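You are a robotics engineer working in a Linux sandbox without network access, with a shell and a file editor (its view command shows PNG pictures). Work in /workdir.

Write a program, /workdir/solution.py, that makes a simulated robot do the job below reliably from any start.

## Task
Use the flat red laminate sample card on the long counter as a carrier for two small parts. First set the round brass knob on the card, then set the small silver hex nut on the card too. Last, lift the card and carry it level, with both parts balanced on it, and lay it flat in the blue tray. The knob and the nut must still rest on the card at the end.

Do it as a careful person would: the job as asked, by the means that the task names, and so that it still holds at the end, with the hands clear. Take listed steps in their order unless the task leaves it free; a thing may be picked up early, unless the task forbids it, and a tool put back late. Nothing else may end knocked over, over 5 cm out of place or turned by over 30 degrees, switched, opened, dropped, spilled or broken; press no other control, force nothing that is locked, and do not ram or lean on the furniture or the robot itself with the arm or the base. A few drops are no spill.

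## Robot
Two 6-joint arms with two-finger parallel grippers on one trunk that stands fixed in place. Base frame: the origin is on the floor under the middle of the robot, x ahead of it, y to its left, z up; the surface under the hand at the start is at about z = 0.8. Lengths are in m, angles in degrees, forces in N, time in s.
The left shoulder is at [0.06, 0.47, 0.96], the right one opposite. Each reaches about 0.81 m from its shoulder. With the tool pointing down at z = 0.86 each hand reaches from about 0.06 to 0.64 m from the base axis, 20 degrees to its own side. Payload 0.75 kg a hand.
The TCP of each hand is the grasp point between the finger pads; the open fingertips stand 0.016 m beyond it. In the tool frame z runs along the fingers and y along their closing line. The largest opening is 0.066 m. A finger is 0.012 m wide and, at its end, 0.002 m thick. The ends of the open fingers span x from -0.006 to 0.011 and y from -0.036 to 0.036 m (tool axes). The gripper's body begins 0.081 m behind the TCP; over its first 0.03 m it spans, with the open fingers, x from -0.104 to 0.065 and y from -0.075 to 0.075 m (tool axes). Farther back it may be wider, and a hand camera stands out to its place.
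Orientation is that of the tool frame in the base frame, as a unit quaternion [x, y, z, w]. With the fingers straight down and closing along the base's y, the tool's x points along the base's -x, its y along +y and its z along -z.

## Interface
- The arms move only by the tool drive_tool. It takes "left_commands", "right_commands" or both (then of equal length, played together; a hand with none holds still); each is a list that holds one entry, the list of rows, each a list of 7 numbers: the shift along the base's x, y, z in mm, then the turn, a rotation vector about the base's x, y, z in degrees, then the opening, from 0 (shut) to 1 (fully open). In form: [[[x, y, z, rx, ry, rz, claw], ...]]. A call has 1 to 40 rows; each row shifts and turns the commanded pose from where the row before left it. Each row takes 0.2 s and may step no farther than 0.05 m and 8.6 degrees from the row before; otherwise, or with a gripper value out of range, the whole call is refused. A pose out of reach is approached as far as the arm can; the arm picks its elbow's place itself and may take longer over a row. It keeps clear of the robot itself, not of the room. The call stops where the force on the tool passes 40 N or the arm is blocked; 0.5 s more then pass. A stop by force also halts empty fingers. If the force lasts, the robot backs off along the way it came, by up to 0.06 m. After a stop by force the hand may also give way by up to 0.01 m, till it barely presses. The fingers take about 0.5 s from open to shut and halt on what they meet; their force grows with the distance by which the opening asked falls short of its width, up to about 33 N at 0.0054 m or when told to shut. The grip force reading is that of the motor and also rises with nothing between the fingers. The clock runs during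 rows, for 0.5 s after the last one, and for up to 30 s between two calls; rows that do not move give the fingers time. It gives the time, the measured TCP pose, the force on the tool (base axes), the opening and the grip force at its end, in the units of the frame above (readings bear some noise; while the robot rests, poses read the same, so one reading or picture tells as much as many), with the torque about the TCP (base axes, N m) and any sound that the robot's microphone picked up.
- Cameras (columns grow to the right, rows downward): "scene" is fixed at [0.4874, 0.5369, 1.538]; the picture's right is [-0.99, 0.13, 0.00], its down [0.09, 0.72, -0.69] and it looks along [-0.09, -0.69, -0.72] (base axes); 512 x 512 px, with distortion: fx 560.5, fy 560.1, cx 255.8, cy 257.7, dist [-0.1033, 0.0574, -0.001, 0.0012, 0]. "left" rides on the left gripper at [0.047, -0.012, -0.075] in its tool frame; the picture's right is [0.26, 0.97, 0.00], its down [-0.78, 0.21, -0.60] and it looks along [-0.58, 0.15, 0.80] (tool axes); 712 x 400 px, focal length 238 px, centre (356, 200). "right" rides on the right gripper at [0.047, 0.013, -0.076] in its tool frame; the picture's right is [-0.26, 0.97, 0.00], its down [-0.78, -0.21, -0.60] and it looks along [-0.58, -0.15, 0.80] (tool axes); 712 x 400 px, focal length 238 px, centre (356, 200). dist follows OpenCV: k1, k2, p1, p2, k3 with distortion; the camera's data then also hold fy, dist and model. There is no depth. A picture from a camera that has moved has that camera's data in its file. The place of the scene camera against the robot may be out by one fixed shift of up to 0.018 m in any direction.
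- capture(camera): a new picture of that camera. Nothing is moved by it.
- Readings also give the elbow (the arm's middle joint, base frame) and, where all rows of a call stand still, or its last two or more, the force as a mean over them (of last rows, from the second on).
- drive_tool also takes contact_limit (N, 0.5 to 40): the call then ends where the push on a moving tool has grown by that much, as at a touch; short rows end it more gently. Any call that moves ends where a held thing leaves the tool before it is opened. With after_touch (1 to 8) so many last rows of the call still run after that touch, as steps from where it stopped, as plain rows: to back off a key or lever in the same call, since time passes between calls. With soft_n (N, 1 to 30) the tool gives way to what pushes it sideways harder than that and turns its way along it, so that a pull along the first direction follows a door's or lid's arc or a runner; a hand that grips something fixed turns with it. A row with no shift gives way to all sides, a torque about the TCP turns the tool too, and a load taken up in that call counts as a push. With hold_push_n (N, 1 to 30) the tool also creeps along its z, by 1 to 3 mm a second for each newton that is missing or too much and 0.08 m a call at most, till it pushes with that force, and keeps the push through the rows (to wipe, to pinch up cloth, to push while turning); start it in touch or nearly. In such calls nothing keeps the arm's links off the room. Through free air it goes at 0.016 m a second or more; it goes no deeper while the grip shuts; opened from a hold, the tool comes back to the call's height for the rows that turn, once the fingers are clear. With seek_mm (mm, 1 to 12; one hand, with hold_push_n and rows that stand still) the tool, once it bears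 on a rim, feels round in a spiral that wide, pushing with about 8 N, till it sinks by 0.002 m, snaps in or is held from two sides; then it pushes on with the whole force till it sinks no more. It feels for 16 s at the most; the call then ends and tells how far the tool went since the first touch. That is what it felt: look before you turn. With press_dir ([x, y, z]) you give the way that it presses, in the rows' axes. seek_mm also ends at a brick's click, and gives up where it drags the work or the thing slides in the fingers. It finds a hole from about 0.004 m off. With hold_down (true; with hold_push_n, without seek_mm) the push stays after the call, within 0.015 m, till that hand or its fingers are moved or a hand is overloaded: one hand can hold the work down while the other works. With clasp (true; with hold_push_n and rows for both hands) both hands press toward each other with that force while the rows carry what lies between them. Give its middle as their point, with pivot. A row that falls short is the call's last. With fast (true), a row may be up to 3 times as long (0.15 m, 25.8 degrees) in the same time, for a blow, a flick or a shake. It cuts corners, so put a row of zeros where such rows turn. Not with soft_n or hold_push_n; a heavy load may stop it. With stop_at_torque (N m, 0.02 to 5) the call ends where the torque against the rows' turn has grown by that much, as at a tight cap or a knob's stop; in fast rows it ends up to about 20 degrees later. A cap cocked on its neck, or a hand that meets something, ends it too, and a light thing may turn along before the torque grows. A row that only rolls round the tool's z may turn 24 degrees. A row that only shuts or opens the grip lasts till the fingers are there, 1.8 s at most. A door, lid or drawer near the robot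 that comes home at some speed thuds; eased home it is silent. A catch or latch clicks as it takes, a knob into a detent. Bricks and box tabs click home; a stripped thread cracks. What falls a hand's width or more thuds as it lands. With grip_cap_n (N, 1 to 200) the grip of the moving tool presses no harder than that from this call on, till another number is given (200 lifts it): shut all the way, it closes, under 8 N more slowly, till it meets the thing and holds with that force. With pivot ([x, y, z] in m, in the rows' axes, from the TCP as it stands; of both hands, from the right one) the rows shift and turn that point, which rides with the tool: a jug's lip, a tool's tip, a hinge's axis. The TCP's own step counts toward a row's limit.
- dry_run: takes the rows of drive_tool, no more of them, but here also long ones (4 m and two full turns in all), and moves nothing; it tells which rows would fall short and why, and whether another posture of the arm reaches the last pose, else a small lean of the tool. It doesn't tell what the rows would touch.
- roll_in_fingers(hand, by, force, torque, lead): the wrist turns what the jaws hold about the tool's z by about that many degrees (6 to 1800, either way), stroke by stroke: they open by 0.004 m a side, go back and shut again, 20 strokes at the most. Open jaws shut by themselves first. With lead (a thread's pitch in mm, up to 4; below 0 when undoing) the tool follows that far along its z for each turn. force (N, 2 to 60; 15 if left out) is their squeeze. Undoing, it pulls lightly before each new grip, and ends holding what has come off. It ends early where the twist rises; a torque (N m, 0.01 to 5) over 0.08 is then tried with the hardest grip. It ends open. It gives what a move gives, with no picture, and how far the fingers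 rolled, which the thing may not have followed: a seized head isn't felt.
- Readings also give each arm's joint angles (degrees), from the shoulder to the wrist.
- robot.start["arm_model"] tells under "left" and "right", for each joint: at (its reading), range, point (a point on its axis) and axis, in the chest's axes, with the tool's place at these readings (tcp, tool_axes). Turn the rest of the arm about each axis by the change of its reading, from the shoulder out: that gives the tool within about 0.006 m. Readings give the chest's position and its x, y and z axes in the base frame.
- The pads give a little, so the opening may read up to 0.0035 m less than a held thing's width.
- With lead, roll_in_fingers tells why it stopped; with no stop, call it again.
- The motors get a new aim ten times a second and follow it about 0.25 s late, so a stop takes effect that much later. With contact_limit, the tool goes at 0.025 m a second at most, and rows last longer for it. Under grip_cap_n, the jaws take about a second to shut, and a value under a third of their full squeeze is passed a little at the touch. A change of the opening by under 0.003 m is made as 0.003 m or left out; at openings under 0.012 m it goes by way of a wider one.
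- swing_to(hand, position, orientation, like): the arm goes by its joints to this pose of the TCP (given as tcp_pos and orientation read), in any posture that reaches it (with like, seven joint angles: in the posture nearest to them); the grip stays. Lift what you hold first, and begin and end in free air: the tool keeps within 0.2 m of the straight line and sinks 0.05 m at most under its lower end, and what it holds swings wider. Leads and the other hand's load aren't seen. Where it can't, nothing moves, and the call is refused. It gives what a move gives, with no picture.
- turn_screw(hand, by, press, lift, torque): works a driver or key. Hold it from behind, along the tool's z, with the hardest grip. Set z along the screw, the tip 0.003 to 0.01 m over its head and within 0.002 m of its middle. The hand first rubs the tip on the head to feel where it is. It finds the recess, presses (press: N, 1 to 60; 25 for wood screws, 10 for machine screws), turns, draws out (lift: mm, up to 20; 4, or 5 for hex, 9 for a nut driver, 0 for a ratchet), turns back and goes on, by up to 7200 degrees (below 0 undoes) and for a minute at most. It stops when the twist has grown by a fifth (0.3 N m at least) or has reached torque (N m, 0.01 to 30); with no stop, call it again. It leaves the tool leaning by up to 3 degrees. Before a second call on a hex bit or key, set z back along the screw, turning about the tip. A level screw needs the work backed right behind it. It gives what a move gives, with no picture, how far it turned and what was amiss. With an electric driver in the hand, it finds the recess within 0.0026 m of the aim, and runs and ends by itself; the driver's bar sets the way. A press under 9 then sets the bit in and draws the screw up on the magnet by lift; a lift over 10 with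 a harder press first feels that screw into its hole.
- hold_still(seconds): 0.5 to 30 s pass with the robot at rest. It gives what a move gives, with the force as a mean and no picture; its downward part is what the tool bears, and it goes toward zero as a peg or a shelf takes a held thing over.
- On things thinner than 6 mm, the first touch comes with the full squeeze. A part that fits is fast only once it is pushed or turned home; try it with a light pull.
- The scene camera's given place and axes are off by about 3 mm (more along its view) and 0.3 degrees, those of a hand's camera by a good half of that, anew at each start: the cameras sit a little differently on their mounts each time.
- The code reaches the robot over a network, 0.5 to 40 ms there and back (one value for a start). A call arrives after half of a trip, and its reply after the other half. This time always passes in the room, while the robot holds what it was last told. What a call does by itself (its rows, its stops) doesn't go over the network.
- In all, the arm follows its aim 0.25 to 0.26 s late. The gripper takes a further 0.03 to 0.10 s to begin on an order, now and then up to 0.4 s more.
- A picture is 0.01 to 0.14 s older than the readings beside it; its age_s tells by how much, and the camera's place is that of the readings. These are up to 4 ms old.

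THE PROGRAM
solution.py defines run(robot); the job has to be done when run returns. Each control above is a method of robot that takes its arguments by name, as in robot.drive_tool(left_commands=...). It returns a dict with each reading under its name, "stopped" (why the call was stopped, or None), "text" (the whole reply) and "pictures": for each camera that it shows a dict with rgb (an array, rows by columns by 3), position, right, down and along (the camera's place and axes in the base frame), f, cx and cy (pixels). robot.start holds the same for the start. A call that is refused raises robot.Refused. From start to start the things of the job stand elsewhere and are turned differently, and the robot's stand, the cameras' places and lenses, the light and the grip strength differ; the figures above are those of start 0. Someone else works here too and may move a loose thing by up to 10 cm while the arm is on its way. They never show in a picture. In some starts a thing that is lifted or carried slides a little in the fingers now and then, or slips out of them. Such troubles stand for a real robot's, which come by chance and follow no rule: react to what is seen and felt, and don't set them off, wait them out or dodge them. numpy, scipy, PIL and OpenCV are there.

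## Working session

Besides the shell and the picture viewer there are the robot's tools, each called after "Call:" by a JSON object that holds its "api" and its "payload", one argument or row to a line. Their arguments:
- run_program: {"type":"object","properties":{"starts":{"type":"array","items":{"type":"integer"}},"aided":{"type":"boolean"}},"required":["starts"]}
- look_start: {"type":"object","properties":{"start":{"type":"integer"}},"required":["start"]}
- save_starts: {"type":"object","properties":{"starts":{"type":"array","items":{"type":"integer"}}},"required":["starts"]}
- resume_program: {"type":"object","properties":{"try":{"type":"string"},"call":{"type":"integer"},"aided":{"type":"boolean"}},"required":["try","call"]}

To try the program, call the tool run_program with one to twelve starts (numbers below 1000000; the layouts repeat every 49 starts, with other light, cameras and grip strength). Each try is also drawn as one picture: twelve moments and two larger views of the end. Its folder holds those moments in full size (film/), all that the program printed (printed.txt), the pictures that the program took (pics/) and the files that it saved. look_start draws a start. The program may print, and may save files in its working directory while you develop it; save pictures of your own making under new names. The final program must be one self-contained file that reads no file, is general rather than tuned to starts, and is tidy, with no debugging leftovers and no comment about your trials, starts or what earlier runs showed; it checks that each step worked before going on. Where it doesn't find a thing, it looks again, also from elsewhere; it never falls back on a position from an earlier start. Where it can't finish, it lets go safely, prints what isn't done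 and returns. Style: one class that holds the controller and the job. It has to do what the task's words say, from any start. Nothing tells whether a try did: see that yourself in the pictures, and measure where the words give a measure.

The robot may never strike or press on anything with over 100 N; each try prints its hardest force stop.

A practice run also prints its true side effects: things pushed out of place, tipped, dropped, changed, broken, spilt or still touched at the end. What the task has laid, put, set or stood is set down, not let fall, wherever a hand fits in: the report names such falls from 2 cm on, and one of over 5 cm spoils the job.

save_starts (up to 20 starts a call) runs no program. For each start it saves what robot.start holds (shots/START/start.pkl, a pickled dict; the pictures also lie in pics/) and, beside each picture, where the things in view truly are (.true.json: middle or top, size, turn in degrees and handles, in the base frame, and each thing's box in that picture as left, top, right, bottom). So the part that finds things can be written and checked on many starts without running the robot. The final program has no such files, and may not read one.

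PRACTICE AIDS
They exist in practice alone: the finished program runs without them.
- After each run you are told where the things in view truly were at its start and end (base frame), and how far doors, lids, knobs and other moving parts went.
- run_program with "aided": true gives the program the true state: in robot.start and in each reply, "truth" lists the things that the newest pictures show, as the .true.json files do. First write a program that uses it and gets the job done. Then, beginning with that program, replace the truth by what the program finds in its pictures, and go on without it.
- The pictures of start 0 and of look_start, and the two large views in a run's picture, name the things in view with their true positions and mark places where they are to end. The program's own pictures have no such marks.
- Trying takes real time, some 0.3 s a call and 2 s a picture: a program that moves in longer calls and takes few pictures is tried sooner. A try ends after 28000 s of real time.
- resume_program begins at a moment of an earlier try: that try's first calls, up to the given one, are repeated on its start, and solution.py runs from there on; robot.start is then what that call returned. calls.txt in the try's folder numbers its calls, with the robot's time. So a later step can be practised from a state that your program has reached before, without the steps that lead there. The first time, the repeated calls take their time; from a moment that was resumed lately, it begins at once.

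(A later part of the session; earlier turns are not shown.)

```bash
cd /workdir && head -230 runs/012_start19/trace.txt | cut -c1-220
```

```text
  1 t3 l go [ 120.  220. 1020.][-70.   0.] e[ 0.2 -0.1 -1.5][-0.1 -0.2] F[  5.3 -13.4   4.3] w65.9 
  2 t6 r go [ 120. -220. 1020.][70.  0.] e[ 1.2  0.8 -2. ][ 0.1 -0.3] F[ 3.9 14.1  6.2] w65.9 
  3 search s tray [ 392. -380.] s1.89 err[-5. -4.]
  3 see s tray ok=True [ 391.8 -378.7] y55 b0.800 s1.89 err[-5.2 -2.7] 
  3 search s card [ 302. -150.] s1.68 err[-4. -3.]
  3 see s card ok=True [ 300.5 -148.3] y153 b0.800 s1.68 err[-5.5 -1.3] 
  3 search s knob [433.  119.5] s1.50 err[-5.  -3.5]
  3 search s nut [500. -77.] s1.15 err[-5. -2.]
  4 t11 r go [ 378.7 -382.3 1020. ][15.4  0. ] e[-0.3  0.7 -1. ][ 0.1 -0.1] F[-15.   -3.1  -8.1] w65.9 
  5 search r tray [ 408.8 -349.7] s1.50 err[11.8 26.3]
  5 see r tray ok=True [ 392.8 -379.6] y57 b0.800 s1.50 err[-4.2 -3.6] z[ 0.2  0.  -0.  -2.9  2.6 -0. ]
  6 t14 r go [ 120. -220. 1020.][70.  0.] e[-2.  -0.3 -2.4][-0.3  0. ] F[ -1.  -13.   -5.8] w65.9 
  7 search s tray [ 393.8 -378.6] s1.85 err[-3.2 -2.6]
  7 see s tray ok=True [ 391.9 -378.7] y55 b0.800 s1.85 err[-5.1 -2.7] 
  8 t19 l go [ 494.2  328.9 1100. ][-18.   0.] e[-1.3  0.8 -3. ][-0.1 -0.2] F[-25.2   8.  -17. ] w65.9 
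  9 search l sander [408. 272.] s0.66 err[-14.  14.]
  10 t23 l go [ 120.  220. 1020.][-70.   0.] e[0.  0.2 0.6][ 0.4 -0.1] F[  3.9 -10.3   7.1] w65.9 
TRANSFER knob None card[ 306. -147.  803.]y154t0 knob[438. 123. 813.]y36t0 nut[505. -75. 803.]y-37t0
  11 t26 l go [ 281.5 -114.9  950. ][-60.  30.] e[-0.4  1.8 -1. ][ 0.1 -0.4] F[-9.4 24.7 -5.7] w65.9 
  12 t28 l go [ 281.5 -114.9  892.6][-60.  30.] e[ 0.9 -0.1 -1. ][0.2 0. ] F[ 2.  -5.4  6.9] w65.9 
  13 search l card [ 309.6 -141. ] s1.42 err[3.6 6. ]
  13 see l card ok=True [ 305.3 -148.3] y153 b0.800 s1.42 err[-0.7 -1.3] z[-0.1 -0.5 -0.3  1.8  0.1  0.3]
  13 search l knob [ 293.8 -123.8] s0.56 err[-144.2 -246.8]
  13 search l nut [ 281.3 -121.3] s0.43 err[-223.7  -46.3]
TAKE knob left cost 1.5
  14 t29 l go [ 273.6 -101.2  950. ][-60.  30.] e[-0.8 -0.3  0.9][-0.1  0.2] F[ 2.1 -0.8 -8.7] w65.9 
  15 t33 l go [399.6  98.8 950. ][30. 30.] e[ 0.4 -0.6 -2.7][ 0.1 -0.7] F[  8.2 -13.3  -2.3] w65.9 
  16 t34 l go [399.6  98.8 906.6][30. 30.] e[-0.3 -0.5 -1. ][ 0.1 -0.5] F[ 2.4 -4.   6.3] w65.9 
  18 search l knob [439.4 124.1] s1.44 err[1.4 1.1]
  18 see l knob ok=True [441.7 126.2] y0 b0.800 s1.44 err[3.7 3.2] z[-0.  -0.6 -0.3  1.2  0.3  0.9]
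  19 t37 l go [429.7 119.2 846.4][30.4 30. ] e[ 0.  -0.7 -1.5][-0.1 -0.2] F[ 1.9 -4.8  6.4] w41.9 
  20 search l knob [442.7 125.7] s1.53 err[4.7 2.7]
  20 see l knob ok=True [444.5 124.9] y-1 b0.800 s1.53 err[6.5 1.9] z[-0.  -0.3 -0.3  0.6  0.   1.9]
  21 t39 l go [444.5 124.9 822. ][28.6 30. ] e[-0.1  0.3 -1.1][ 0.4 -0.3] F[ 1.4 -3.2  5.6] w41.9 
  22 t40 l go [444.5 124.9 814. ][28.6 30. ] e[-0.3  0.7 -0.8][ 0.1 -0.2] F[ 3.2 -3.5  5.5] w41.9 
  23 search l knob [444.  124.4] s1.50 err[6.  1.4]
  23 see l knob ok=True [444.7 123.8] y-4 b0.800 s1.50 err[6.7 0.8] z[ 0.  -0.1 -0.3  0.2 -0.2  2.5]
  GRIP w29.8 f32.9 card[ 306. -147.  803.]y154t0 knob[437. 124. 813.]y43t0 nut[505. -75. 803.]y-37t0
Looking again: the fingers missed the knob.
  26 t47 l go [444.5 124.9 844. ][28.6 30. ] e[ 0.5  0.8 -0.4][-0.1  0. ] F[-0.6  2.9 -9.4] w41.8 
  27 t49 l go [418.7 110.8 950. ][28.6 30. ] e[-0.8  0.3 -0.1][ 0.1 -0.1] F[-0.4  1.3 -9.6] w41.8 
  28 t53 l go [ 120.  220. 1020.][-70.   0.] e[0.4 0.7 1.3][0.1 0.3] F[  3.5 -12.7   3.5] w41.8 
  29 search s tray [ 392. -380.] s1.90 err[-5. -4.]
  29 see s tray ok=True [ 392.8 -379.6] y55 b0.800 s1.90 err[-4.2 -3.6] 
  29 search s card [ 302. -150.] s1.70 err[-4. -3.]
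  29 see s card ok=True [ 301.3 -149.3] y153 b0.800 s1.70 err[-4.7 -2.3] 
  29 search s knob [433.  119.5] s1.52 err[-4.  -4.5]
  29 search s nut [501. -78.] s1.15 err[-4. -3.]
TRANSFER knob None card[ 306. -147.  803.]y154t0 knob[437. 124. 813.]y43t0 nut[505. -75. 803.]y-37t0
  30 t58 r go [ 248.1 -163.5  950. ][15. 40.] e[ 0.5 -1.1  1.8][-0.4 -0.3] F[1.2 1.1 5.8] w65.9 
  31 t60 r go [ 248.1 -163.5  884.3][15. 40.] e[0.9 0.  0.1][-0.2  0.1] F[0.5 2.6 7.6] w65.9 
  32 search r card [ 291.6 -147. ] s1.51 err[-14.4  -0. ]
  32 see r card ok=True [ 294.4 -140.7] y156 b0.800 s1.51 err[-11.6   6.3] z[ 0.2 -0.1 -0.2 -3.3  2.3  1.2]
  32 search r knob [ 279.9 -120.7] s0.54 err[-157.1 -244.7]
  32 search r nut [ 265.4 -120.7] s0.54 err[-239.6  -45.7]
TAKE knob right cost 2.1
  33 t62 r go [ 223.6 -170.1  950. ][15. 40.] e[-0.5  0.  -1.5][ 0.  -0.5] F[  2.    1.5 -10.4] w65.9 
  34 t64 r go [405.5  71.8 950. ][60. 40.] e[ 0.9 -0.9 -1.1][-0.  -0.1] F[-14.7 -20.2  -3.4] w65.9 
  35 t66 r go [405.5  71.8 898.3][60. 40.] e[1.4 1.  0.1][0.2 0. ] F[2.1 2.8 6.7] w65.9 
  37 search r knob [443.  129.5] s1.51 err[6.  5.5]
  37 see r knob ok=True [440.2 127.3] y1 b0.800 s1.51 err[3.2 3.3] z[ 0.2  0.  -0.3 -3.1  2.6  1.5]
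  38 t69 r go [430.9 110.4 843.5][61.1 40. ] e[1.9 0.3 0.2][-0.6 -0.1] F[-17.3 -25.    1.4] w41.9 
  39 search r knob [438.2 125.3] s1.54 err[1.2 1.3]
  39 see r knob ok=True [436.5 123.8] y-1 b0.800 s1.54 err[-0.5 -0.2] z[ 0.2  0.1 -0.3 -3.   2.8  1.6]
  40 t70 r go [436.5 123.8 822. ][58.6 40. ] e[-0.5 -0.1 -0.2][ 0.1 -0.1] F[-17.8 -28.1   2. ] w41.9 
  41 t72 r go [436.5 123.8 814. ][58.6 40. ] e[0.2 0.7 0.7][0. 0.] F[3.1 6.2 5.4] w41.9 
  42 search r knob [436.  123.3] s1.53 err[-1.  -0.7]
  42 see r knob ok=True [435.3 122.8] y1 b0.800 s1.53 err[-1.7 -1.2] z[ 0.2  0.2 -0.3 -2.8  2.9  1.7]
  GRIP w14.9 f30.1 card[ 306. -147.  803.]y154t0 knob[439. 123. 813.]y42t0 nut[505. -75. 803.]y-37t0
  44 t77 r go [436.5 123.8 832. ][58.6 40. ] e[-0.6 -1.4 -0. ][ 0.3 -0.2] F[ -2.   -2.6 -10.3] w14.7 knob[438. 121. 832.]y43t0
  45 t79 r go [403.1  69.5 832. ][49.4 40. ] e[-0.2  0.4  0.1][-0.  0.] F[12.7 22.3 -6.3] w14.7 knob[405.  68. 832.]y33t0
  46 t81 r go [369.6  15.3 832. ][40.2 40. ] e[ 0.2 -0.5  0.1][ 0.  -0.1] F[10.3 18.2 -7.8] w14.7 knob[373.  12. 832.]y24t1
  47 t83 r go [336.2 -39.  832. ][31. 40.] e[-1.3  0.3 -1.7][-0.3 -0.1] F[ 8.1 15.6 -8.9] w14.7 knob[340. -42. 832.]y14t1
  48 t84 r go [336.2 -39.  836. ][31. 40.] e[-0.5 -1.5 -0.8][-0.1 -0.2] F[  1.    1.7 -10. ] w14.7 knob[341. -43. 836.]y14t1
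  49 t86 r go [302.7 -93.2 836. ][21.8 40. ] e[ 0.9  0.5 -0.5][ 0.  -0.1] F[ 7.2 14.9 -8.5] w14.7 knob[310. -95. 837.]y5t1
  50 t87 r go [ 278.  -133.3  836. ][15. 40.] e[ 0.1 -0.6 -1.9][-0.1 -0.5] F[ 6.3 14.2 -8.7] w14.7 knob[ 285. -136.  836.]y-2t1
  51 search r card [ 294.7 -146.5] s1.19 err[-11.3   0.5]
  51 see r card ok=True [ 296.9 -144.1] y154 b0.800 s1.19 err[-9.1  2.9] z[ 0.2 -0.1 -0.5 -2.6  3.   1.6]
  52 t88 r go [ 280.6 -136.3  836. ][15. 40.] e[ 0.5 -1.2 -0.5][-0.2  0.1] F[ 2.9 10.3 -1.6] w14.7 knob[ 287. -142.  835.]y-2t2
  53 t89 r go [ 280.6 -136.3  829. ][15. 40.] e[0.3 0.1 0.8][-0.   0.1] F[1.4 3.2 6.3] w14.7 knob[ 287. -140.  830.]y-2t2
  54 t90 r tc [ 280.6 -136.3  826. ][15. 40.] e[-1.3  0.7 -0.5][-0.  -0.1] F[ -2.2 -11.9   3.9] w14.7 knob[ 286. -139.  826.]y-2t2
  55 t91 r tc [ 280.6 -136.3  823. ][15. 40.] e[-0.6  0.9  0.1][-0.1 -0. ] F[-0.3  4.1  7.3] w14.7 knob[ 287. -140.  823.]y-2t2
  56 t92 r tc [ 280.6 -136.3  820. ][15. 40.] e[-0.3  0.3  0.2][0. 0.] F[-0.5  4.1  6.7] w14.7 knob[ 287. -140.  820.]y-2t2
  57 t93 r tc [ 280.6 -136.3  817. ][15. 40.] e[0.  0.2 2.1][-0.1  0. ] F[ -3.  -12.3  10.3] w14.7 knob[ 287. -140.  819.]y-2t2
  58 t94 r tc [ 280.6 -136.3  814. ][15. 40.] e[1.5 2.2 4. ][-0.1  0.7] F[-0.9  1.  12.6] w14.6 knob[ 288. -138.  819.]y-1t0
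  59 t95 r tc [ 280.6 -136.3  811. ][15. 40.] e[2.3 3.  6.8][0.1 1. ] F[-1.1  0.4 12.9] w14.4 knob[ 288. -137.  819.]y-1t0
  TOUCH -2.2 card[ 306. -147.  803.]y154t0 knob[ 288. -136.  819.]y-1t1 nut[505. -75. 803.]y-37t0
  62 t100 r go [ 280.6 -136.3  847.8][15. 40.] e[-0.   0.2 -1.4][ 0.1 -0.3] F[  1.5   0.8 -10. ] w26.4 
  63 t102 r go [ 242.6 -146.5  950. ][15. 40.] e[-0.9 -0.8 -1.1][ 0.2 -0. ] F[  0.5  -0.4 -11.5] w26.4 
  after card[ 306. -147.  803.]y154t0 knob[ 288. -136.  819.]y-1t0 nut[505. -75. 803.]y-37t0
TRANSFER nut None card[ 306. -147.  803.]y154t0 knob[ 288. -136.  819.]y-1t0 nut[505. -75. 803.]y-37t0
  64 t106 r go [ 304.  -156.4  950. ][120.  15.] e[-1.2 -1.9 -0.5][ 0.3 -0.4] F[-12.4 -11.8  -4.3] w26.4 
  65 t107 r go [ 304.  -156.4  899.7][120.  15.] e[ 0.6 -0.1  0.9][ 0.3 -0.3] F[2.6 1.7 7.5] w26.4 
  66 search r card [ 305.1 -143.8] s1.40 err[-0.9  3.2]
  66 see r card ok=True [ 304. -144.] y155 b0.800 s1.40 err[-2.  3.] z[ 0.2 -0.  -0.5 -2.4  3.1  1.7]
  66 search r knob [ 285. -130.] s1.38 err[-3.  6.]
  66 see r knob ok=True [ 284.7 -131.5] y-1 b0.806 s1.38 err[-3.3  4.5] z[ 0.2 -0.  -0.5 -2.5  2.9  1.6]
  66 search r nut [344. -93.] s-0.17 err[-161.  -18.]
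TAKE nut right cost 0.4
  67 t108 r go [ 306.5 -160.8  950. ][120.  15.] e[ 0.2 -1.3 -1.2][-0.1 -0.4] F[ -0.7   0.4 -10.3] w26.4 
  68 t111 r go [493.9 -90.4 950. ][60. 15.] e[-2.5 -1.3  0.4][ 0.2 -0.1] F[-23.9 -18.   -6.3] w26.4 
  69 t112 r go [493.9 -90.4 899.7][60. 15.] e[1.6 0.3 0.4][ 0.  -0.3] F[4.8 3.6 6.8] w26.4 
  71 search r nut [503.2 -75.8] s1.18 err[-1.8 -0.8]
  71 see r nut ok=True [502.2 -76.9] y-6 b0.800 s1.18 err[-2.8 -1.9] z[ 0.2 -0.  -0.5 -2.5  3.2  1.7]
  72 t115 r go [499.3 -81.  834.9][54.4 15. ] e[0.3 2.4 0.2][ 0.2 -0.3] F[2.6 0.8 6.1] w34.4 
  73 search r nut [501.4 -77.7] s1.19 err[-3.6 -2.7]
  73 see r nut ok=True [499.6 -78.6] y-6 b0.800 s1.19 err[-5.4 -3.6] z[ 0.2  0.  -0.4 -2.4  3.5  1.8]
  74 t117 r go [499.6 -78.6 816. ][54.5 15. ] e[-0.2  0.5 -0.7][ 0.1 -0.3] F[-1.4 -1.1  5.9] w34.4 
  75 t118 r go [499.6 -78.6 809. ][54.5 15. ] e[-0.2  0.9  1.9][0.1 0.1] F[4.7 4.3 5.5] w34.4 
  76 t119 r tc [499.6 -78.6 806. ][54.5 15. ] e[0.2 0.8 1.6][ 0.1 -0. ] F[3.5 3.8 4.8] w34.4 
  77 t120 r tc [499.6 -78.6 803. ][54.5 15. ] e[0.5 0.3 0.5][ 0.1 -0. ] F[3.1 2.  6. ] w34.4 
  78 t121 r tc [499.6 -78.6 800. ][54.5 15. ] e[0.8 0.9 0.7][-0.1  0.1] F[4.8 4.2 5.5] w34.4 
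  79 t122 r tc [499.6 -78.6 797. ][54.5 15. ] e[1.  0.9 3.5][-0.2  0.1] F[ 6.1  4.3 10.1] w34.2 
  80 t122 r tc [499.6 -78.6 794. ][54.5 15. ] e[1.2 1.  6.3][-0.4  0.3] F[ 8.6  5.9 15.5] w34.1 
  TOUCH 0.3 card[ 306. -147.  803.]y154t0 knob[ 288. -136.  819.]y-1t0 nut[505. -75. 803.]y-37t0
  82 search r nut [498.8 -78.4] s1.15 err[-6.2 -3.4]
  82 see r nut ok=True [498.  -79.8] y-6 b0.800 s1.15 err[-7.  -4.8] z[ 0.2  0.2 -0.4 -2.4  3.7  1.8]
  GRIP w16.8 f32.5 card[ 306. -147.  803.]y154t0 knob[ 288. -136.  819.]y-1t0 nut[506. -75. 804.]y-37t0
  84 t128 r go [499.6 -78.6 818. ][54.5 15. ] e[0.2 0.4 0.3][ 0.2 -0.1] F[ 6.2  5.2 -8. ] w16.8 nut[506. -76. 821.]y-37t0
  85 t130 r go [ 443.9 -103.3  818. ][70.8 15. ] e[ 0.   0.5 -0.8][-0.  -0.2] F[19.  15.  -3.4] w16.8 nut[ 451. -102.  821.]y-20t0
  86 t131 r go [ 443.9 -103.3  822. ][70.8 15. ] e[0.5 0.2 0.3][0.2 0.4] F[ 8.   7.5 -6.3] w16.8 nut[ 451. -102.  826.]y-20t0
  87 t133 r go [ 388.3 -128.   822. ][87.1 15. ] e[0.7 0.6 0.4][-0.3  0.1] F[14.5 12.6 -6. ] w16.8 nut[ 397. -127.  826.]y-4t0
  88 t134 r go [ 388.3 -128.   836. ][87.1 15. ] e[-0.2 -0.9 -1.8][-0.2 -0. ] F[ -0.4  -0.4 -10.7] w16.8 nut[ 395. -129.  837.]y-4t0
  89 t136 r go [ 332.7 -152.7  836. ][103.5  15. ] e[ 0.7 -0.2 -0.6][-0.1  0. ] F[14.6 12.6 -4.8] w16.8 nut[ 342. -153.  839.]y12t1
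  90 t137 r go [ 332.7 -152.7  848. ][103.5  15. ] e[-0.8 -1.5 -0.4][-0.3 -0.2] F[ -1.2  -1.1 -10.7] w16.8 nut[ 340. -154.  851.]y12t1
  91 t138 r go [ 327.5 -155.   848. ][105.  15.] e[-0.5  0.4 -0.2][0.3 0. ] F[14.3 12.  -3. ] w16.8 nut[ 336. -155.  851.]y14t1
  92 search r card [ 300.2 -147.7] s1.13 err[-5.8 -0.7]
  92 see r card ok=True [ 299.8 -146.4] y154 b0.800 s1.13 err[-6.2  0.6] z[ 0.2  0.2 -0.6 -1.9  3.6  1.7]
  93 t140 r go [ 323.2 -157.8  822. ][105.  15.] e[-0.3  0.7  1.2][0.1 0.3] F[3.3 2.4 7.3] w16.8 nut[ 331. -159.  826.]y14t0
  94 t141 r go [ 323.2 -157.8  815. ][105.  15.] e[1.  0.3 0.4][-0.3  0. ] F[-2.  -0.9  3.5] w16.8 nut[ 332. -159.  819.]y14t0
  95 t142 r tc [ 323.2 -157.8  812. ][105.  15.] e[-0.1 -0.  -0.3][-0. -0.] F[-7.6 -6.3  3.9] w16.8 nut[ 331. -160.  815.]y14t1
  96 t143 r tc [ 323.2 -157.8  809. ][105.  15.] e[0.7 0.8 1.6][0.1 0. ] F[2.8 1.9 6.2] w16.8 nut[ 332. -159.  814.]y14t0
  97 t144 r tc [ 323.2 -157.8  806. ][105.  15.] e[0.8 0.3 0.8][ 0.1 -0.1] F[1.9 1.5 5.6] w16.8 nut[ 332. -160.  810.]y14t1
  98 t145 r tc [ 323.2 -157.8  803. ][105.  15.] e[1.4 0.8 3.1][0.3 0.1] F[-0.4 -0.3 11.6] w16.8 nut[ 332. -159.  809.]y14t0
  99 t146 r tc [ 323.2 -157.8  800. ][105.  15.] e[1.9 1.7 5.6][0.2 0.3] F[ 3.9 -0.3 16.7] w16.8 nut[ 333. -158.  809.]y14t0
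  100 t146 r tc [ 323.2 -157.8  797. ][105.  15.] e[2.4 2.3 8.5][0.2 0.5] F[ 0.3 -2.2 19.9] w16.8 nut[ 333. -157.  809.]y14t0
  TOUCH -0.5 card[ 307. -145.  803.]y154t0 knob[ 289. -135.  819.]y-1t0 nut[ 334. -157.  809.]y14t0
  103 t151 r go [ 323.2 -157.8  835.5][105.  15.] e[-0.7 -0.4 -2.7][ 0.1 -0.1] F[ -2.6  -1.2 -10.9] w28.8 
  104 t153 r go [ 326.2 -168.8  950. ][105.  15.] e[-0.5 -1.4  0.5][-0.2 -0.1] F[ -0.3   1.  -10.6] w28.8 
  after card[ 307. -145.  803.]y154t0 knob[ 288. -135.  819.]y-1t0 nut[ 333. -157.  809.]y14t0
TRANSFER card None card[ 307. -145.  803.]y154t0 knob[ 288. -135.  819.]y-1t0 nut[ 333. -157.  809.]y14t0
  105 t158 r go [ 310.6 -151.6  950. ][-26.   0.] e[-0.4  0.4  0.2][-0.2 -0.9] F[-10.5 -12.7  -4.1] w28.8 
  106 t159 r go [ 310.6 -151.6  900. ][-26.   0.] e[0.4 1.6 0.5][ 0.  -0.6] F[2.6 2.8 7.6] w28.8 
  107 search r card [ 298.1 -144.1] s1.33 err[-8.9  0.9]
  107 see r card ok=True [ 296.8 -143.9] y154 b0.800 s1.33 err[-10.2   1.1] z[ 0.1  0.2 -0.5 -1.9  3.6  1.6]
  107 search r knob [ 277.8 -134.4] s1.46 err[-10.2   0.6]
  107 see r knob ok=True [ 278.4 -134.1] y0 b0.806 s1.46 err[-9.6  0.9] z[ 0.2  0.2 -0.5 -2.   3.6  1.6]
  107 search r nut [ 323.8 -155.9] s1.18 err[-9.2  1.1]
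  107 see r nut ok=True [ 323.9 -156.2] y-15 b0.806 s1.18 err[-9.1  0.8] z[ 0.2  0.2 -0.5 -2.   3.5  1.7]
TAKE card right cost 0.3
  108 t161 r go [ 292.8 -142.   835. ][-25.9   0. ] e[-0.3 -0.5  0.9][ 0.1 -0.1] F[3.  3.1 7.7] w28.8 
  110 search r card [ 299.  -145.7] s1.47 err[-8.  -0.7]
  110 see r card ok=True [ 296.7 -145.2] y154 b0.800 s1.47 err[-10.3  -0.2] z[ 0.1 -0.  -0.4 -1.8  3.8  1.6]
  111 t164 r go [ 288.6 -141.2  816. ][-26.2   0. ] e[-0.6  1.   0.2][ 0.3 -0.1] F[3.3 3.3 6.3] w65.8 
  112 t165 r go [ 288.6 -141.2  809. ][-26.2   0. ] e[ 0.6  0.2 -0.3][-0.1 -0.1] F[2.3 5.5 6.2] w65.8 
  113 t166 r tc [ 288.6 -141.2  806. ][-26.2   0. ] e[0.3 0.2 0.5][-0.2 -0. ] F[-1.7 -2.7  5. ] w65.8 
  114 t167 r tc [ 288.6 -141.2  803. ][-26.2   0. ] e[-0.3 -0.5 -0.1][ 0.2 -0.2] F[0.7 1.  6.3] w65.8 
  115 t168 r tc [ 288.6 -141.2  800. ][-26.2   0. ] e[ 0.1  0.1 -0. ][0.2 0. ] F[3.8 3.  8.2] w65.8 
  116 t169 r tc [ 288.6 -141.2  797. ][-26.2   0. ] e[0.2 0.2 2.7][ 0. -0.] F[-1.3 -1.5 11.9] w65.4 
  117 t170 r tc [ 288.6 -141.2  794. ][-26.2   0. ] e[0.4 0.6 5.6][ 0. -0.] F[-1.8 -1.5 17.3] w64.8 
  118 t171 r tc [ 288.6 -141.2  791. ][-26.2   0. ] e[0.9 0.9 8.5][ 0.3 -0.1] F[-1.8 -2.2 25.1] w63.8 
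  TOUCH -0.5 card[ 307. -145.  803.]y154t0 knob[ 288. -135.  819.]y-1t0 nut[ 333. -157.  809.]y14t0
  120 search r card [ 298.9 -146.9] s1.36 err[-8.1 -1.9]
  120 see r card ok=True [ 297.  -146.2] y154 b0.800 s1.36 err[-10.   -1.2] z[ 0.1  0.  -0.4 -1.8  3.9  1.6]
  GRIP w53.8 f31.8 card[ 307. -144.  803.]y154t0 knob[ 289. -134.  819.]y0t0 nut[ 334. -157.  810.]y14t0
  123 t176 r go [ 288.6 -141.2  818. ][-26.2   0. ] e[-1.5 -1.4 -4.2][-0.2 -0.3] F[ -1.1  -1.3 -11.5] w53.8 card[ 305. -146.  817.]y153t1
  124 t178 r go [ 314.4 -200.2  818. ][-19.7   0. ] e[ 1.   0.1 -1. ][0.3 0. ] F[ 7.3  8.8 -8.9] w55.0 card[ 334. -203.  803.]y160t0
  126 search s tray [ 389.8 -378.6] s1.23 err[-7.2 -2.6]
  126 see s tray ok=True [ 392.5 -379.4] y55 b0.800 s1.23 err[-4.5 -3.4] 
   STOP 127 stopped in row 1 (right hand): the held thing left the tool; the commanded pose is now the
  127 t179 r go [ 314.4 -200.2  856. ][-19.7   0. ] e[  1.1  -0.  -37.9][ 0.3 -0. ] F[-1.3 -2.3  0.8] w0.0 card[ 334. -202.  803.]y160t0
Looking again: the card slipped out of the fingers.
  129 t182 r go [ 315.5 -200.3  848.1][-19.4  -0. ] e[1.4 2.7 7.7][-0.2  0.4] F[ -1.6  -1.  -11.3] w12.0 
  130 t184 r go [ 323.6 -203.1  950. ][-19.4  -0. ] e[2.4 2.1 6. ][-0.2  0.3] F[  0.1   0.9 -10.2] w12.0 
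  131 t188 r go [ 120. -220. 1020.][70.  0.] e[ 2.1 -0.5  4.3][-0.2  0.2] F[ 3.3 13.4  3.4] w12.0 
  132 search s tray [ 392. -380.] s1.87 err[-5. -4.]
  132 see s tray ok=True [ 392.7 -379.6] y55 b0.800 s1.87 err[-4.3 -3.6] 
  132 search s card [ 330. -206.] s1.45 err[-4. -4.]
  132 see s card ok=True [ 329.5 -204.4] y159 b0.800 s1.45 err[-4.5 -2.4] 
  132 search s knob [ 302.5 -201.5] s1.41 err[ -2.5 -11.5]
  132 search s nut [ 359. -220.] s1.15 err[-2. -8.]
TRANSFER card None card[ 334. -202.  803.]y160t0 knob[ 305. -190.  819.]y58t0 nut[ 361. -212.  809.]y20t0
  133 t193 r go [ 340.7 -208.6  950. ][-20.7   0. ] e[-0.8  1.   2.7][0.2 0.8] F[-12.  -10.6  -1.8] w12.0 
  134 t194 r go [ 340.7 -208.6  900. ][-20.7   0. ] e[-1.9  0.8  3.4][0.3 0.5] F[3.3 3.3 8. ] w12.0 
  135 search r card [ 323.7 -204.2] s1.39 err[-10.3  -2.2]
  135 see r card ok=True [ 321.1 -202.2] y160 b0.800 s1.39 err[-12.9  -0.2] z[ 0.1  0.  -0.4 -1.6  3.9  1.6]
  135 search r knob [ 291.6 -191.2] s1.14 err[-13.4  -1.2]
  135 see r knob ok=True [ 292.5 -191.3] y-4 b0.806 s1.14 err[-12.5  -1.3] z[ 0.1  0.1 -0.4 -1.6  3.9  1.6]
  135 search r nut [ 349.1 -212.2] s1.15 err[-11.9  -0.2]
  135 see r nut ok=True [ 348.6 -212.2] y-10 b0.806 s1.15 err[-12.4  -0.2] z[ 0.1  0.1 -0.4 -1.6  3.9  1.6]
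  after card[ 334. -202.  803.]y160t0 knob[ 305. -190.  819.]y58t0 nut[ 361. -212.  809.]y20t0
TRANSFER knob None card[ 334. -202.  803.]y160t0 knob[ 305. -190.  819.]y58t0 nut[ 361. -212.  809.]y20t0
  136 t196 r go [ 344.6 -210.1  950. ][-20.7   0. ] e[ 0.6 -0.  -0.7][0.1 0.1] F[ -0.8   0.3 -10. ] w12.0 
  137 t198 r go [ 329.6 -193.7  950. ][45.  0.] e[-0.9  2.   1.2][-0.2 -0.3] F[-12.  -11.9  -4.7] w12.0 
  138 t200 r go [ 329.6 -193.7  900. ][45.  0.] e[-1.7  1.   3.5][-0.1 -0.1] F[2.2 2.  7.7] w12.0 
  139 search r card [ 321.4 -202. ] s1.51 err[-12.6   0. ]
  139 see r card ok=True [ 323.5 -201.7] y160 b0.800 s1.51 err[-10.5   0.3] z[ 0.1  0.  -0.4 -1.7  3.6  1.6]
  139 search r knob [ 294.  -189.2] s1.49 err[-11.    0.8]
  139 see r knob ok=True [ 294.5 -190.4] y-1 b0.806 s1.49 err[-10.5  -0.4] z[ 0.1  0.  -0.4 -1.7  3.7  1.6]
  139 search r nut [ 350.5 -211.7] s1.12 err[-10.5   0.3]
  139 see r nut ok=True [ 350.8 -211.6] y-10 b0.806 s1.12 err[-10.2   0.4] z[ 0.1  0.  -0.4 -1.6  3.6  1.6]
TAKE knob right cost 0.1
  140 t201 r go [ 303.1 -182.1  920. ][43.9  0. ] e[ 0.5  0.3 -0.8][ 0.2 -0.3] F[11.9 12.  -2.3] w12.0 
  142 search r knob [ 292.5 -189.4] s1.47 err[-12.5   0.6]
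  142 see r knob ok=True [ 294.4 -189.9] y-2 b0.806 s1.47 err[-10.6   0.1] z[ 0.1  0.  -0.4 -1.7  3.6  1.6]
  143 t204 r go [ 297.4 -187.   855. ][43.5  0. ] e[-0.9 -1.4  2.1][ 0.3 -0.1] F[2.9 2.  7.7] w41.9 
  144 search r knob [ 293.9 -190.4] s1.48 err[-11.1  -0.4]
  144 see r knob ok=True [ 295.3 -190.3] y1 b0.806 s1.48 err[-9.7 -0.3] z[ 0.2  0.1 -0.3 -1.7  3.6  1.6]
  145 t206 r go [ 295.3 -190.3  828. ][45.7  0. ] e[-2.3 -1.5  1.5][ 0.7 -0.2] F[1.9 3.8 7.2] w41.9 
  146 t207 r go [ 295.3 -190.3  820. ][45.7  0. ] e[-0.6 -0.6  0.9][-0.1  0. ] F[1.8 3.6 6.8] w41.9 
  147 search r knob [ 296.3 -189.3] s1.56 err[-8.7  0.7]
  147 see r knob ok=True [ 295.7 -190.9] y2 b0.806 s1.56 err[-9.3 -0.9] z[ 0.1  0.5 -0.5 -1.7  3.6  1.6]
  GRIP w15.0 f33.0 card[ 334. -202.  803.]y160t0 knob[ 305. -191.  819.]y58t0 nut[ 361. -212.  809.]y20t0
  149 t212 r go [ 295.3 -190.3  842. ][45.7  0. ] e[-1.3 -0.9 -3.5][-0.3 -0.4] F[ -1.7  -1.5 -11.7] w15.0 knob[ 305. -190.  840.]y58t0
  150 t213 r go [ 306.6 -195.5  842. ][45.  0.] e[ 0.4 -0.1 -0.2][0.2 0.1] F[-11.1 -11.5  -0.8] w15.0 knob[ 317. -194.  844.]y58t1
  151 search r card [ 323.8 -201.4] s1.14 err[-10.2   0.6]
  151 see r card ok=True [ 326.  -201.3] y160 b0.800 s1.14 err[-8.   0.7] z[ 0.2  0.2 -0.7 -1.9  3.5  1.6]
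  152 t214 r go [ 309.1 -195.2  836. ][45.  0.] e[0.3 0.7 1.8][-0.1  0.4] F[-2.5 -0.8  5.7] w15.0 knob[ 318. -194.  838.]y57t0
  153 t216 r go [ 309.1 -195.2  829. ][45.  0.] e[-0.2 -0.2  0.9][-0.   0.1] F[3.7 1.8 7.4] w15.0 knob[ 318. -195.  830.]y57t0
  154 t217 r tc [ 309.1 -195.2  826. ][45.  0.] e[0.1 0.5 0.7][-0.   0.1] F[-1.2 -2.3  5.2] w15.0 knob[ 318. -195.  827.]y57t0
  155 t218 r tc [ 309.1 -195.2  823. ][45.  0.] e[-0.6 -0.7  0.2][-0.  -0.2] F[2.9 3.2 7.2] w15.0 knob[ 317. -196.  824.]y57t0
  156 t218 r tc [ 309.1 -195.2  820. ][45.  0.] e[-0.3 -0.3  0.2][-0.  -0.2] F[1.5 2.6 7.7] w15.0 knob[ 317. -196.  821.]y57t0
  157 t219 r tc [ 309.1 -195.2  817. ][45.  0.] e[-0.2 -0.1  1.5][ 0.  -0.1] F[ 2.6  4.1 11.3] w15.0 knob[ 318. -195.  819.]y58t0
  158 t220 r tc [ 309.1 -195.2  814. ][45.  0.] e[0.3 0.3 4.2][0.  0.2] F[ 3.1  4.8 16.5] w15.0 knob[ 318. -195.  819.]y58t0
  159 t221 r tc [ 309.1 -195.2  811. ][45.  0.] e[1.2 1.3 6.8][0.  0.5] F[ 1.6  3.2 20.2] w15.0 knob[ 319. -194.  819.]y58t0
  TOUCH -2.2 card[ 335. -201.  803.]y160t0 knob[ 319. -194.  819.]y58t0 nut[ 362. -210.  809.]y20t0
  162 t226 r go [ 309.1 -195.2  847.8][45.  0.] e[-0.9 -0.9 -1.8][-0.1 -0.5] F[ -1.4   0.2 -11. ] w26.9 
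  163 t228 r go [ 315.2 -189.2  950. ][45.  0.] e[ 2.3  0.8 -2.1][-0.1 -0. ] F[-0.8  0.8 -9.8] w26.9 
  after card[ 335. -201.  803.]y160t0 knob[ 319. -194.  819.]y58t0 nut[ 362. -210.  809.]y20t0
TRANSFER card None card[ 335. -201.  803.]y160t0 knob[ 319. -194.  819.]y58t0 nut[ 362. -210.  809.]y20t0
```

View /workdir/runs/012_start19/film.png

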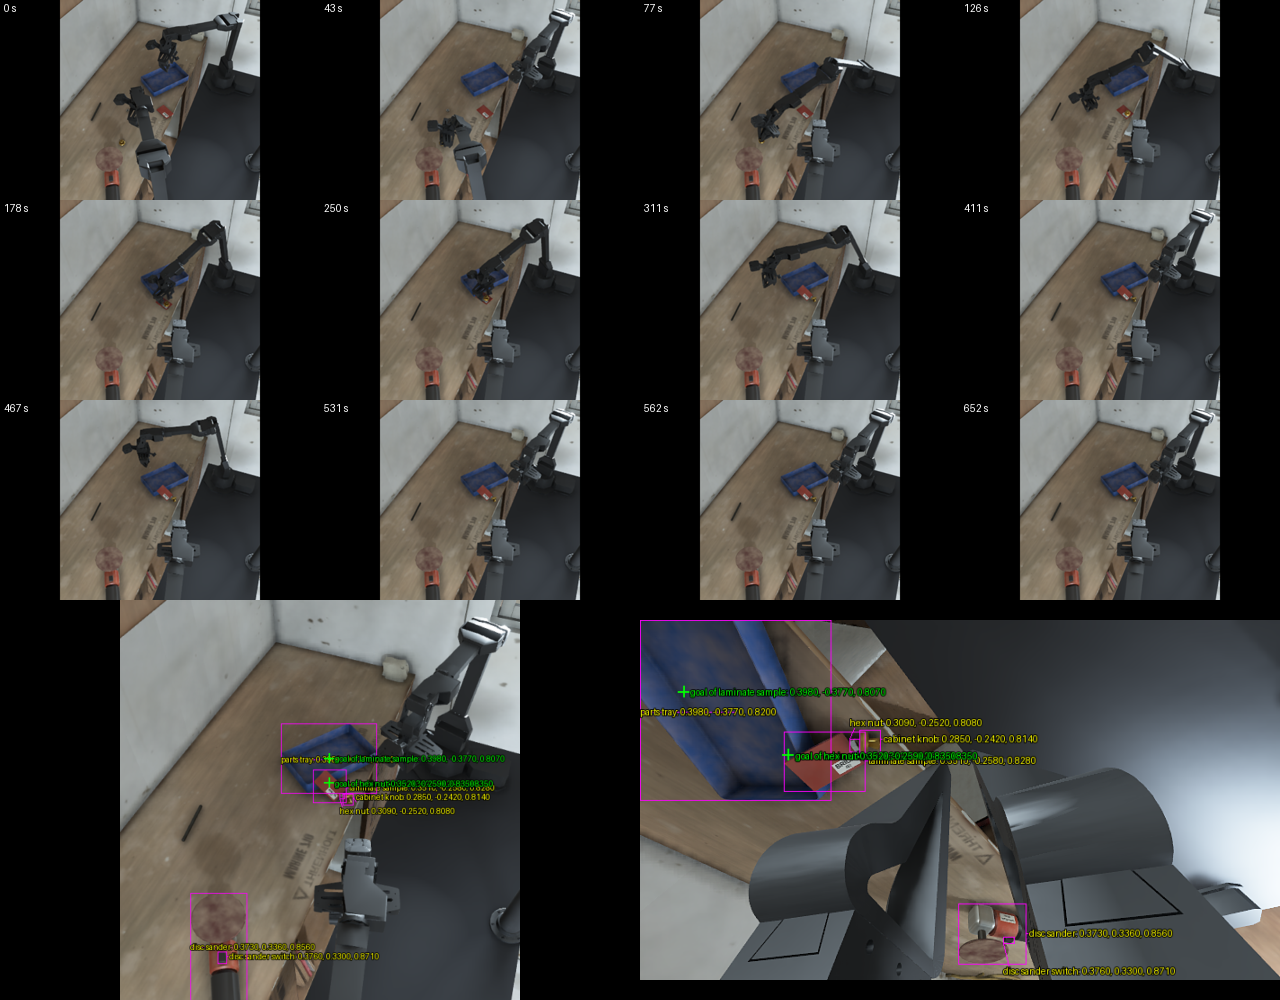

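```bash
cd /workdir && sed -n 230,275p runs/012_start19/trace.txt | cut -c1-220; echo; sed -n 14,75p runs/012_start0/trace.txt | cut -c1-220
```

```text
TRANSFER card None card[ 335. -201.  803.]y160t0 knob[ 319. -194.  819.]y58t0 nut[ 362. -210.  809.]y20t0
  164 t230 r go [ 337.3 -205.4  950. ][-19.8   0. ] e[ 0.2  1.9 -0.4][-0.4  1.1] F[-7.5 -6.6 -1.5] w26.9 
  165 t232 r go [ 337.3 -205.4  900. ][-19.8   0. ] e[1.1 0.3 2.2][-0.1  1.1] F[2.5 2.4 7.2] w26.9 
  166 search r card [ 328.3 -199.1] s1.41 err[-6.7  1.9]
  166 see r card ok=True [ 325.1 -199.5] y160 b0.800 s1.41 err[-9.9  1.5] z[ 0.2  0.3 -0.7 -1.8  3.8  1.6]
  166 search r knob [ 309.1 -193. ] s1.42 err[-9.9  1. ]
  166 see r knob ok=True [ 308.9 -193.5] y-2 b0.806 s1.42 err[-10.1   0.5] z[ 0.2  0.3 -0.7 -1.8  3.7  1.6]
  166 search r nut [ 353.1 -209.5] s1.12 err[-8.9  0.5]
  166 see r nut ok=True [ 352.4 -209.7] y-10 b0.806 s1.12 err[-9.6  0.3] z[ 0.2  0.3 -0.7 -1.8  3.8  1.6]
TAKE card right cost 0.2
  167 t234 r go [ 322.6 -198.7  835. ][-19.6   0. ] e[-0.2 -0.3  1. ][0.  0.9] F[2.8 1.3 6.8] w26.9 
  169 search r card [ 325.3 -199.3] s1.59 err[-9.7  1.7]
  169 see r card ok=True [ 325.2 -200.6] y160 b0.800 s1.59 err[-9.8  0.4] z[ 0.2  0.1 -0.6 -1.8  4.   1.6]
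  170 t236 r go [ 318.5 -198.2  816. ][-19.6   0. ] e[0.3 0.2 1.4][-0.5  0.2] F[3.5 2.9 7. ] w65.9 
  171 t238 r go [ 318.5 -198.2  809. ][-19.6   0. ] e[-0.6 -0.5  0.8][0.  0.2] F[-0.5  0.6  6.3] w65.9 
  172 t238 r tc [ 318.5 -198.2  806. ][-19.6   0. ] e[ 0.7 -0.4  0.1][0.2 0.1] F[-6.8 -6.4  5. ] w65.9 
  173 t239 r tc [ 318.5 -198.2  803. ][-19.6   0. ] e[0.8 1.3 0.6][-0.   0.4] F[-1.1 -0.6  5.4] w65.9 
  174 t240 r tc [ 318.5 -198.2  800. ][-19.6   0. ] e[-0.3 -0.8  0.2][0.1 0.2] F[3.  2.9 6.5] w65.9 
  175 t241 r tc [ 318.5 -198.2  797. ][-19.6   0. ] e[-0.2 -0.7  2.5][ 0.2 -0. ] F[-11.2 -11.2   7.1] w65.4 
  176 t242 r tc [ 318.5 -198.2  794. ][-19.6   0. ] e[ 0.3 -0.4  5.3][0.5 0.1] F[-10.5 -11.4  17.2] w64.8 
  177 t243 r tc [ 318.5 -198.2  791. ][-19.6   0. ] e[0.5 0.2 8. ][0.6 0.3] F[-5.7 -8.7 25.6] w63.7 
  TOUCH -1.0 card[ 335. -201.  803.]y160t0 knob[ 319. -194.  819.]y58t0 nut[ 362. -210.  809.]y20t0
  179 search r card [ 325.5 -202.4] s1.46 err[-9.5 -1.4]
  179 see r card ok=True [ 325.6 -201.6] y160 b0.800 s1.46 err[-9.4 -0.6] z[ 0.2  0.1 -0.5 -1.8  4.   1.6]
  GRIP w53.8 f31.9 card[ 335. -200.  803.]y161t0 knob[ 319. -194.  819.]y58t0 nut[ 362. -210.  810.]y20t0
  182 t250 r go [ 318.5 -198.2  856. ][-19.6   0. ] e[-1.  -1.8 -3.5][-0.2  0. ] F[ -0.9  -1.3 -11.4] w53.8 card[ 334. -202.  855.]y160t1
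  183 t252 r go [ 342.9 -257.8  856. ][-13.1   0. ] e[-0.  -1.1 -1.3][ 0.1 -0.3] F[13.7 12.2 -4.4] w53.8 card[ 360. -259.  857.]y167t1
  184 search s tray [ 393.7 -378.6] s1.29 err[-3.3 -2.6]
  184 see s tray ok=True [ 392.7 -379.4] y55 b0.800 s1.29 err[-4.3 -3.4] 
   STOP 185 stopped in row 5 (right hand): the held thing left the tool; the commanded pose is now the
  185 t254 r go [ 367.3 -317.4  856. ][-6.7  0. ] e[-6.3 18.6  0.9][-1.9 -0.1] F[-2.   0.1 -1.3] w0.0 card[ 351. -258.  828.]y166t31
Looking again: the card slipped out of the fingers.
  187 t257 r go [ 361.  -298.8  886.9][-8.6 -0.1] e[ 0.4 -0.6 -1. ][-0.2  0.1] F[ -0.2   0.4 -11.8] w12.0 
  188 t259 r go [ 366.3 -299.6  950. ][-8.6 -0.1] e[ 2.3  0.3 -0.7][-0.   0.1] F[  0.4   0.7 -10.2] w12.0 
  189 t262 r go [ 120. -220. 1020.][70.  0.] e[ 1.9 -0.3 -0.8][ 0.2 -1. ] F[-0.2 -5.1 -9.6] w12.0 
  190 search s tray [ 392. -380.] s1.75 err[-6. -3.]
  190 see s tray ok=True [ 393.6 -380.5] y55 b0.800 s1.75 err[-4.4 -3.5] 
  190 search s card [ 374. -292.] s1.17 err[ 23. -34.]
  190 see s card ok=True [ 374.9 -289.9] y77 b0.804 s1.17 err[ 23.9 -31.9] 
  190 search s knob [ 284.5 -255.5] s1.23 err[ -0.5 -13.5]
  190 search s nut [ 339. -311.] s0.26 err[ 30. -59.]
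  191 t267 l go [405.3  67.2 969.7][-49.4  14.4] e[-1.1  1.2  0.6][-0.1 -0.2] F[-13.9  16.1  -6.8] w41.8 
  192 search l nut [ 334. -244.] s0.25 err[25.  8.]
  193 t270 l go [536.3 149.4 962.9][-33.9  24.8] e[ 0.2  1.9 -1.4][ 0.  -0.1] F[-18.3  10.4  -3.2] w41.8 
  194 search l nut [ 555. -341.] s0.05 err[246. -89.]
  195 t273 l go [436.8 208.4 970. ][-34.8   0. ] e[ 0.5  0.4 -0.9][0.1 0.3] F[ 18.2 -12.4   1.3] w41.8 

  7 see s tray ok=True [ 634.1 -310.8] y95 b0.800 s1.93 err[  9.1 -11.8] 
  8 t22 l go [ 494.2  328.9 1100. ][-18.   0.] e[-0.7  0.2 -1. ][-0.  -0.2] F[-23.8   7.1 -15.5] w65.9 
  9 search l sander [452. 316.] s1.20 err[-20.   8.]
  10 t25 l go [ 120.  220. 1020.][-70.   0.] e[-0.5  0.9  0.4][-0.   0.1] F[  4.  -11.5   6.6] w65.9 
TRANSFER knob None card[421. -24. 803.]y12t0 knob[406. 182. 813.]y-100t0 nut[626.  72. 803.]y-150t0
  11 t28 l go [401.7 -17.1 950. ][-45.  20.] e[ 1.   1.5 -0.3][0.1 0.1] F[-14.3  21.8  -5.8] w65.9 
  12 t30 l go [401.7 -17.1 898.1][-45.  20.] e[ 1.  -0.2 -0.1][ 0.2 -0.1] F[ 2.2 -3.2  5.4] w65.9 
  13 search l card [420.2 -13. ] s1.43 err[-0.8 11. ]
  13 see l card ok=True [420.1 -11.4] y13 b0.800 s1.43 err[-0.9 12.6] z[ 0.  -0.7 -0.3  0.2  1.5 -0. ]
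  14 t31 l go [403.9   4.8 898.1][-45.  20.] e[ 0.6 -0.2  0.6][0.2 0.1] F[ 14.3 -20.3  -0.4] w65.9 
  15 search l card [420.4 -11.1] s1.65 err[-0.6 12.9]
  15 see l card ok=True [420.1 -13.6] y14 b0.800 s1.65 err[-0.9 10.4] z[-0.  -0.8 -0.4  0.6  1.5  0.1]
  15 search l knob [440.1 -20.6] s0.55 err[  34.1 -202.6]
  15 search l nut [448.1 -15.6] s0.07 err[-177.9  -87.6]
TAKE knob left cost 0.7
  16 t33 l go [398.   10.7 950. ][-45.  20.] e[-0.3 -1.   0.5][ 0. -0.] F[ 0.2  0.6 -9.1] w65.9 
  17 t35 l go [380.5 168.  950. ][15. 20.] e[-0.6  0.3 -1.2][ 0.  -0.2] F[ 11.7 -13.7  -1.7] w65.9 
  18 t36 l go [380.5 168.  912.1][15. 20.] e[-0.7 -0.2 -0.5][-0.  -0.3] F[ 0.8 -2.3  6.5] w65.9 
  20 search l knob [406.6 197.4] s1.57 err[ 0.6 15.4]
  20 see l knob ok=True [405.5 196.5] y-1 b0.800 s1.57 err[-0.5 14.5] z[-0.1 -0.8 -0.3  0.6  1.3  0.2]
  21 t39 l go [398.5 192.6 848.3][28.8 20. ] e[ 0.2  0.  -0.1][-0.1 -0.3] F[ 2.4 -3.9  6.1] w42.0 
  22 search l knob [411.  194.5] s1.46 err[ 5.  12.5]
  22 see l knob ok=True [409.7 194.8] y-6 b0.800 s1.46 err[ 3.7 12.8] z[-0.1 -0.5 -0.2  0.4  1.1  0.4]
  23 t41 l go [403.5 189.7 848.3][38.9 20. ] e[-0.4 -0.  -0.3][-0.1 -0.3] F[-10.5  11.9   0.2] w42.0 
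  24 search l knob [409.2 195.8] s1.51 err[ 3.2 13.8]
  24 see l knob ok=True [409.  194.5] y-3 b0.800 s1.51 err[ 3.  12.5] z[-0.1 -0.4 -0.2  0.2  0.9  0.7]
  25 t42 l go [409.  194.5 822. ][41.9 20. ] e[ 0.4  0.4 -1.1][ 0.4 -0.1] F[ 0.9 -3.2  5. ] w42.0 
  26 t44 l go [409.  194.5 814. ][41.9 20. ] e[0.2 0.2 0.2][0.  0.1] F[ 2.9 -1.6  5.4] w42.0 
  27 search l knob [411.5 195.5] s1.51 err[ 5.5 13.5]
  27 see l knob ok=True [412.1 194.9] y-2 b0.800 s1.51 err[ 6.1 12.9] z[-0.  -0.2 -0.3 -0.4  0.9  1.3]
   STOP 28 stopped in row 7 (left hand): the held thing left the tool; the commanded pose is now the 
  GRIP w17.9 f0.0 card[421. -24. 803.]y12t0 knob[404. 184. 813.]y-94t0 nut[626.  72. 803.]y-150t0
  29 t53 l go [410.2 195.1 948. ][41.7 20.7] e[ 3.5 -3.6  8. ][-0.2  0.2] F[ 0.5  0.4 -9.1] w14.3 knob[410. 180. 959.]y-94t2
  30 t55 l go [417.6 139.6 948. ][18.2 20.5] e[ 2.7 -2.1  7.8][ 0.2 -0.3] F[-11.   13.7  -3. ] w14.3 knob[415. 127. 959.]y-117t2
  31 t58 l go [425.1  84.  832. ][-5.4 20.3] e[ 0.6 -1.7  4.7][ 0.  -0.3] F[-10.1  13.1   1.5] w14.3 knob[419.  72. 841.]y-140t2
  32 t59 l go [425.1  84.  836. ][-5.4 20.3] e[ 1.1 -0.6  0.5][-0.2 -0. ] F[ 6.7 -9.2 -1.6] w14.3 knob[419.  73. 840.]y-141t2
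  33 t62 l go [432.5  28.5 836. ][-28.9  20.1] e[ 0.6 -0.4  1.4][ 0.3 -0.4] F[-13.   17.5  -0.2] w14.3 knob[427.  20. 842.]y-164t2
  34 t63 l go [437.6  -9.4 836. ][-45.  20.] e[-0.1 -1.1  0.3][-0.  -0.6] F[-15.5  20.2   0.3] w14.3 knob[432. -18. 841.]y-180t2
  35 search l card [424.3 -13.4] s1.16 err[ 3.3 10.6]
  35 see l card ok=True [428.6 -21.6] y14 b0.800 s1.16 err[7.6 2.4] z[-0.1 -0.1 -0.4 -0.  -0.8  1.3]
  36 t64 l go [446.  -17.2 836. ][-45.  20.] e[-0.  -0.6  0.5][-0.2 -0.3] F[-16.4  21.5  -0.7] w14.3 knob[437. -20. 838.]y-180t2
  37 search l card [428.8 -21.4] s1.17 err[7.8 2.6]
  37 see l card ok=True [429.9 -22.7] y14 b0.800 s1.17 err[8.9 1.3] z[-0.1 -0.1 -0.4 -0.1 -1.2  1.2]
  38 t66 l go [447.4 -18.3 836. ][-45.  20.] e[-0.8  0.7  0.3][ 0.  -0.4] F[-8.9 11.5 -3.1] w14.3 knob[436. -18. 838.]y-179t2
  39 t67 l go [447.4 -18.3 829. ][-45.  20.] e[-0.   0.1 -0.9][-0.  -0.2] F[-8.2  9.3  2. ] w14.3 knob[437. -19. 830.]y-179t2
  40 t68 l tc [447.4 -18.3 826. ][-45.  20.] e[ 0.4 -0.3  1.9][-0.  0.] F[ 3.1 -4.1 -1.3] w14.3 knob[438. -19. 830.]y-179t2
  41 t68 l tc [447.4 -18.3 823. ][-45.  20.] e[-0.2  0.6 -0.1][-0.  -0.2] F[-1.9  2.2  4. ] w14.3 knob[437. -19. 825.]y-179t2
  42 t69 l tc [447.4 -18.3 820. ][-45.  20.] e[ 0.3  0.4 -0.8][-0.  -0.3] F[-2.   2.3  5.2] w14.3 knob[437. -19. 821.]y-180t2
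  43 t70 l tc [447.4 -18.3 817. ][-45.  20.] e[ 0.2 -0.2  1.6][-0.  -0.1] F[-3.7  4.4 -2. ] w14.3 knob[438. -19. 821.]y-180t2
  44 t71 l tc [447.4 -18.3 814. ][-45.  20.] e[ 1.  -0.8  3.4][0.1 0.2] F[-3.6  4.2  7.2] w14.3 knob[438. -20. 819.]y-180t2
  45 t72 l tc [447.4 -18.3 811. ][-45.  20.] e[ 2.  -1.2  5.8][0.  0.6] F[ 3.4 -3.6  9.5] w14.1 knob[439. -21. 819.]y180t1
  46 t73 l tc [447.4 -18.3 808. ][-45.  20.] e[ 2.5 -1.9  8.5][0.  0.8] F[ 5.1 -4.8 10.8] w14.1 knob[439. -21. 819.]y180t0
  TOUCH -3.5 card[421. -24. 803.]y12t0 knob[439. -21. 820.]y180t0 nut[626.  72. 803.]y-150t0
  49 t78 l go [447.4 -18.3 846.5][-45.  20.] e[ 1.6 -1.4  0.9][0.2 0.2] F[-0.5  0.9 -9.5] w26.2 
  50 t80 l go [435.6  -6.5 950. ][-45.  20.] e[ 2.8 -1.7  1.3][ 0.4 -0. ] F[-0.8 -0.4 -8.9] w26.2 
  after card[421. -24. 803.]y12t0 knob[439. -22. 819.]y180t0 nut[626.  72. 803.]y-150t0
TRANSFER nut None card[421. -24. 803.]y12t0 knob[439. -22. 819.]y180t0 nut[626.  72. 803.]y-150t0
  51 t82 l go [376.7  -8.4 884.3][-15.  40.] e[-2.4 -3.   5.3][-2.   0.5] F[  9.  -18.3  -5.1] w26.2 
  52 search l card [432.2 -18.4] s1.45 err[11.2  5.6]
  52 see l card ok=True [437.  -18.7] y13 b0.800 s1.45 err[16.   5.3] z[-0.1 -0.1 -0.7 -0.7 -0.8  0.2]
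  52 search l knob [458.5 -16.7] s1.31 err[19.5  5.3]
  52 see l knob ok=True [458.6 -15.6] y-2 b0.806 s1.31 err[19.6  6.4] z[-0.1 -0.1 -0.7 -0.7 -0.8  0.2]
```

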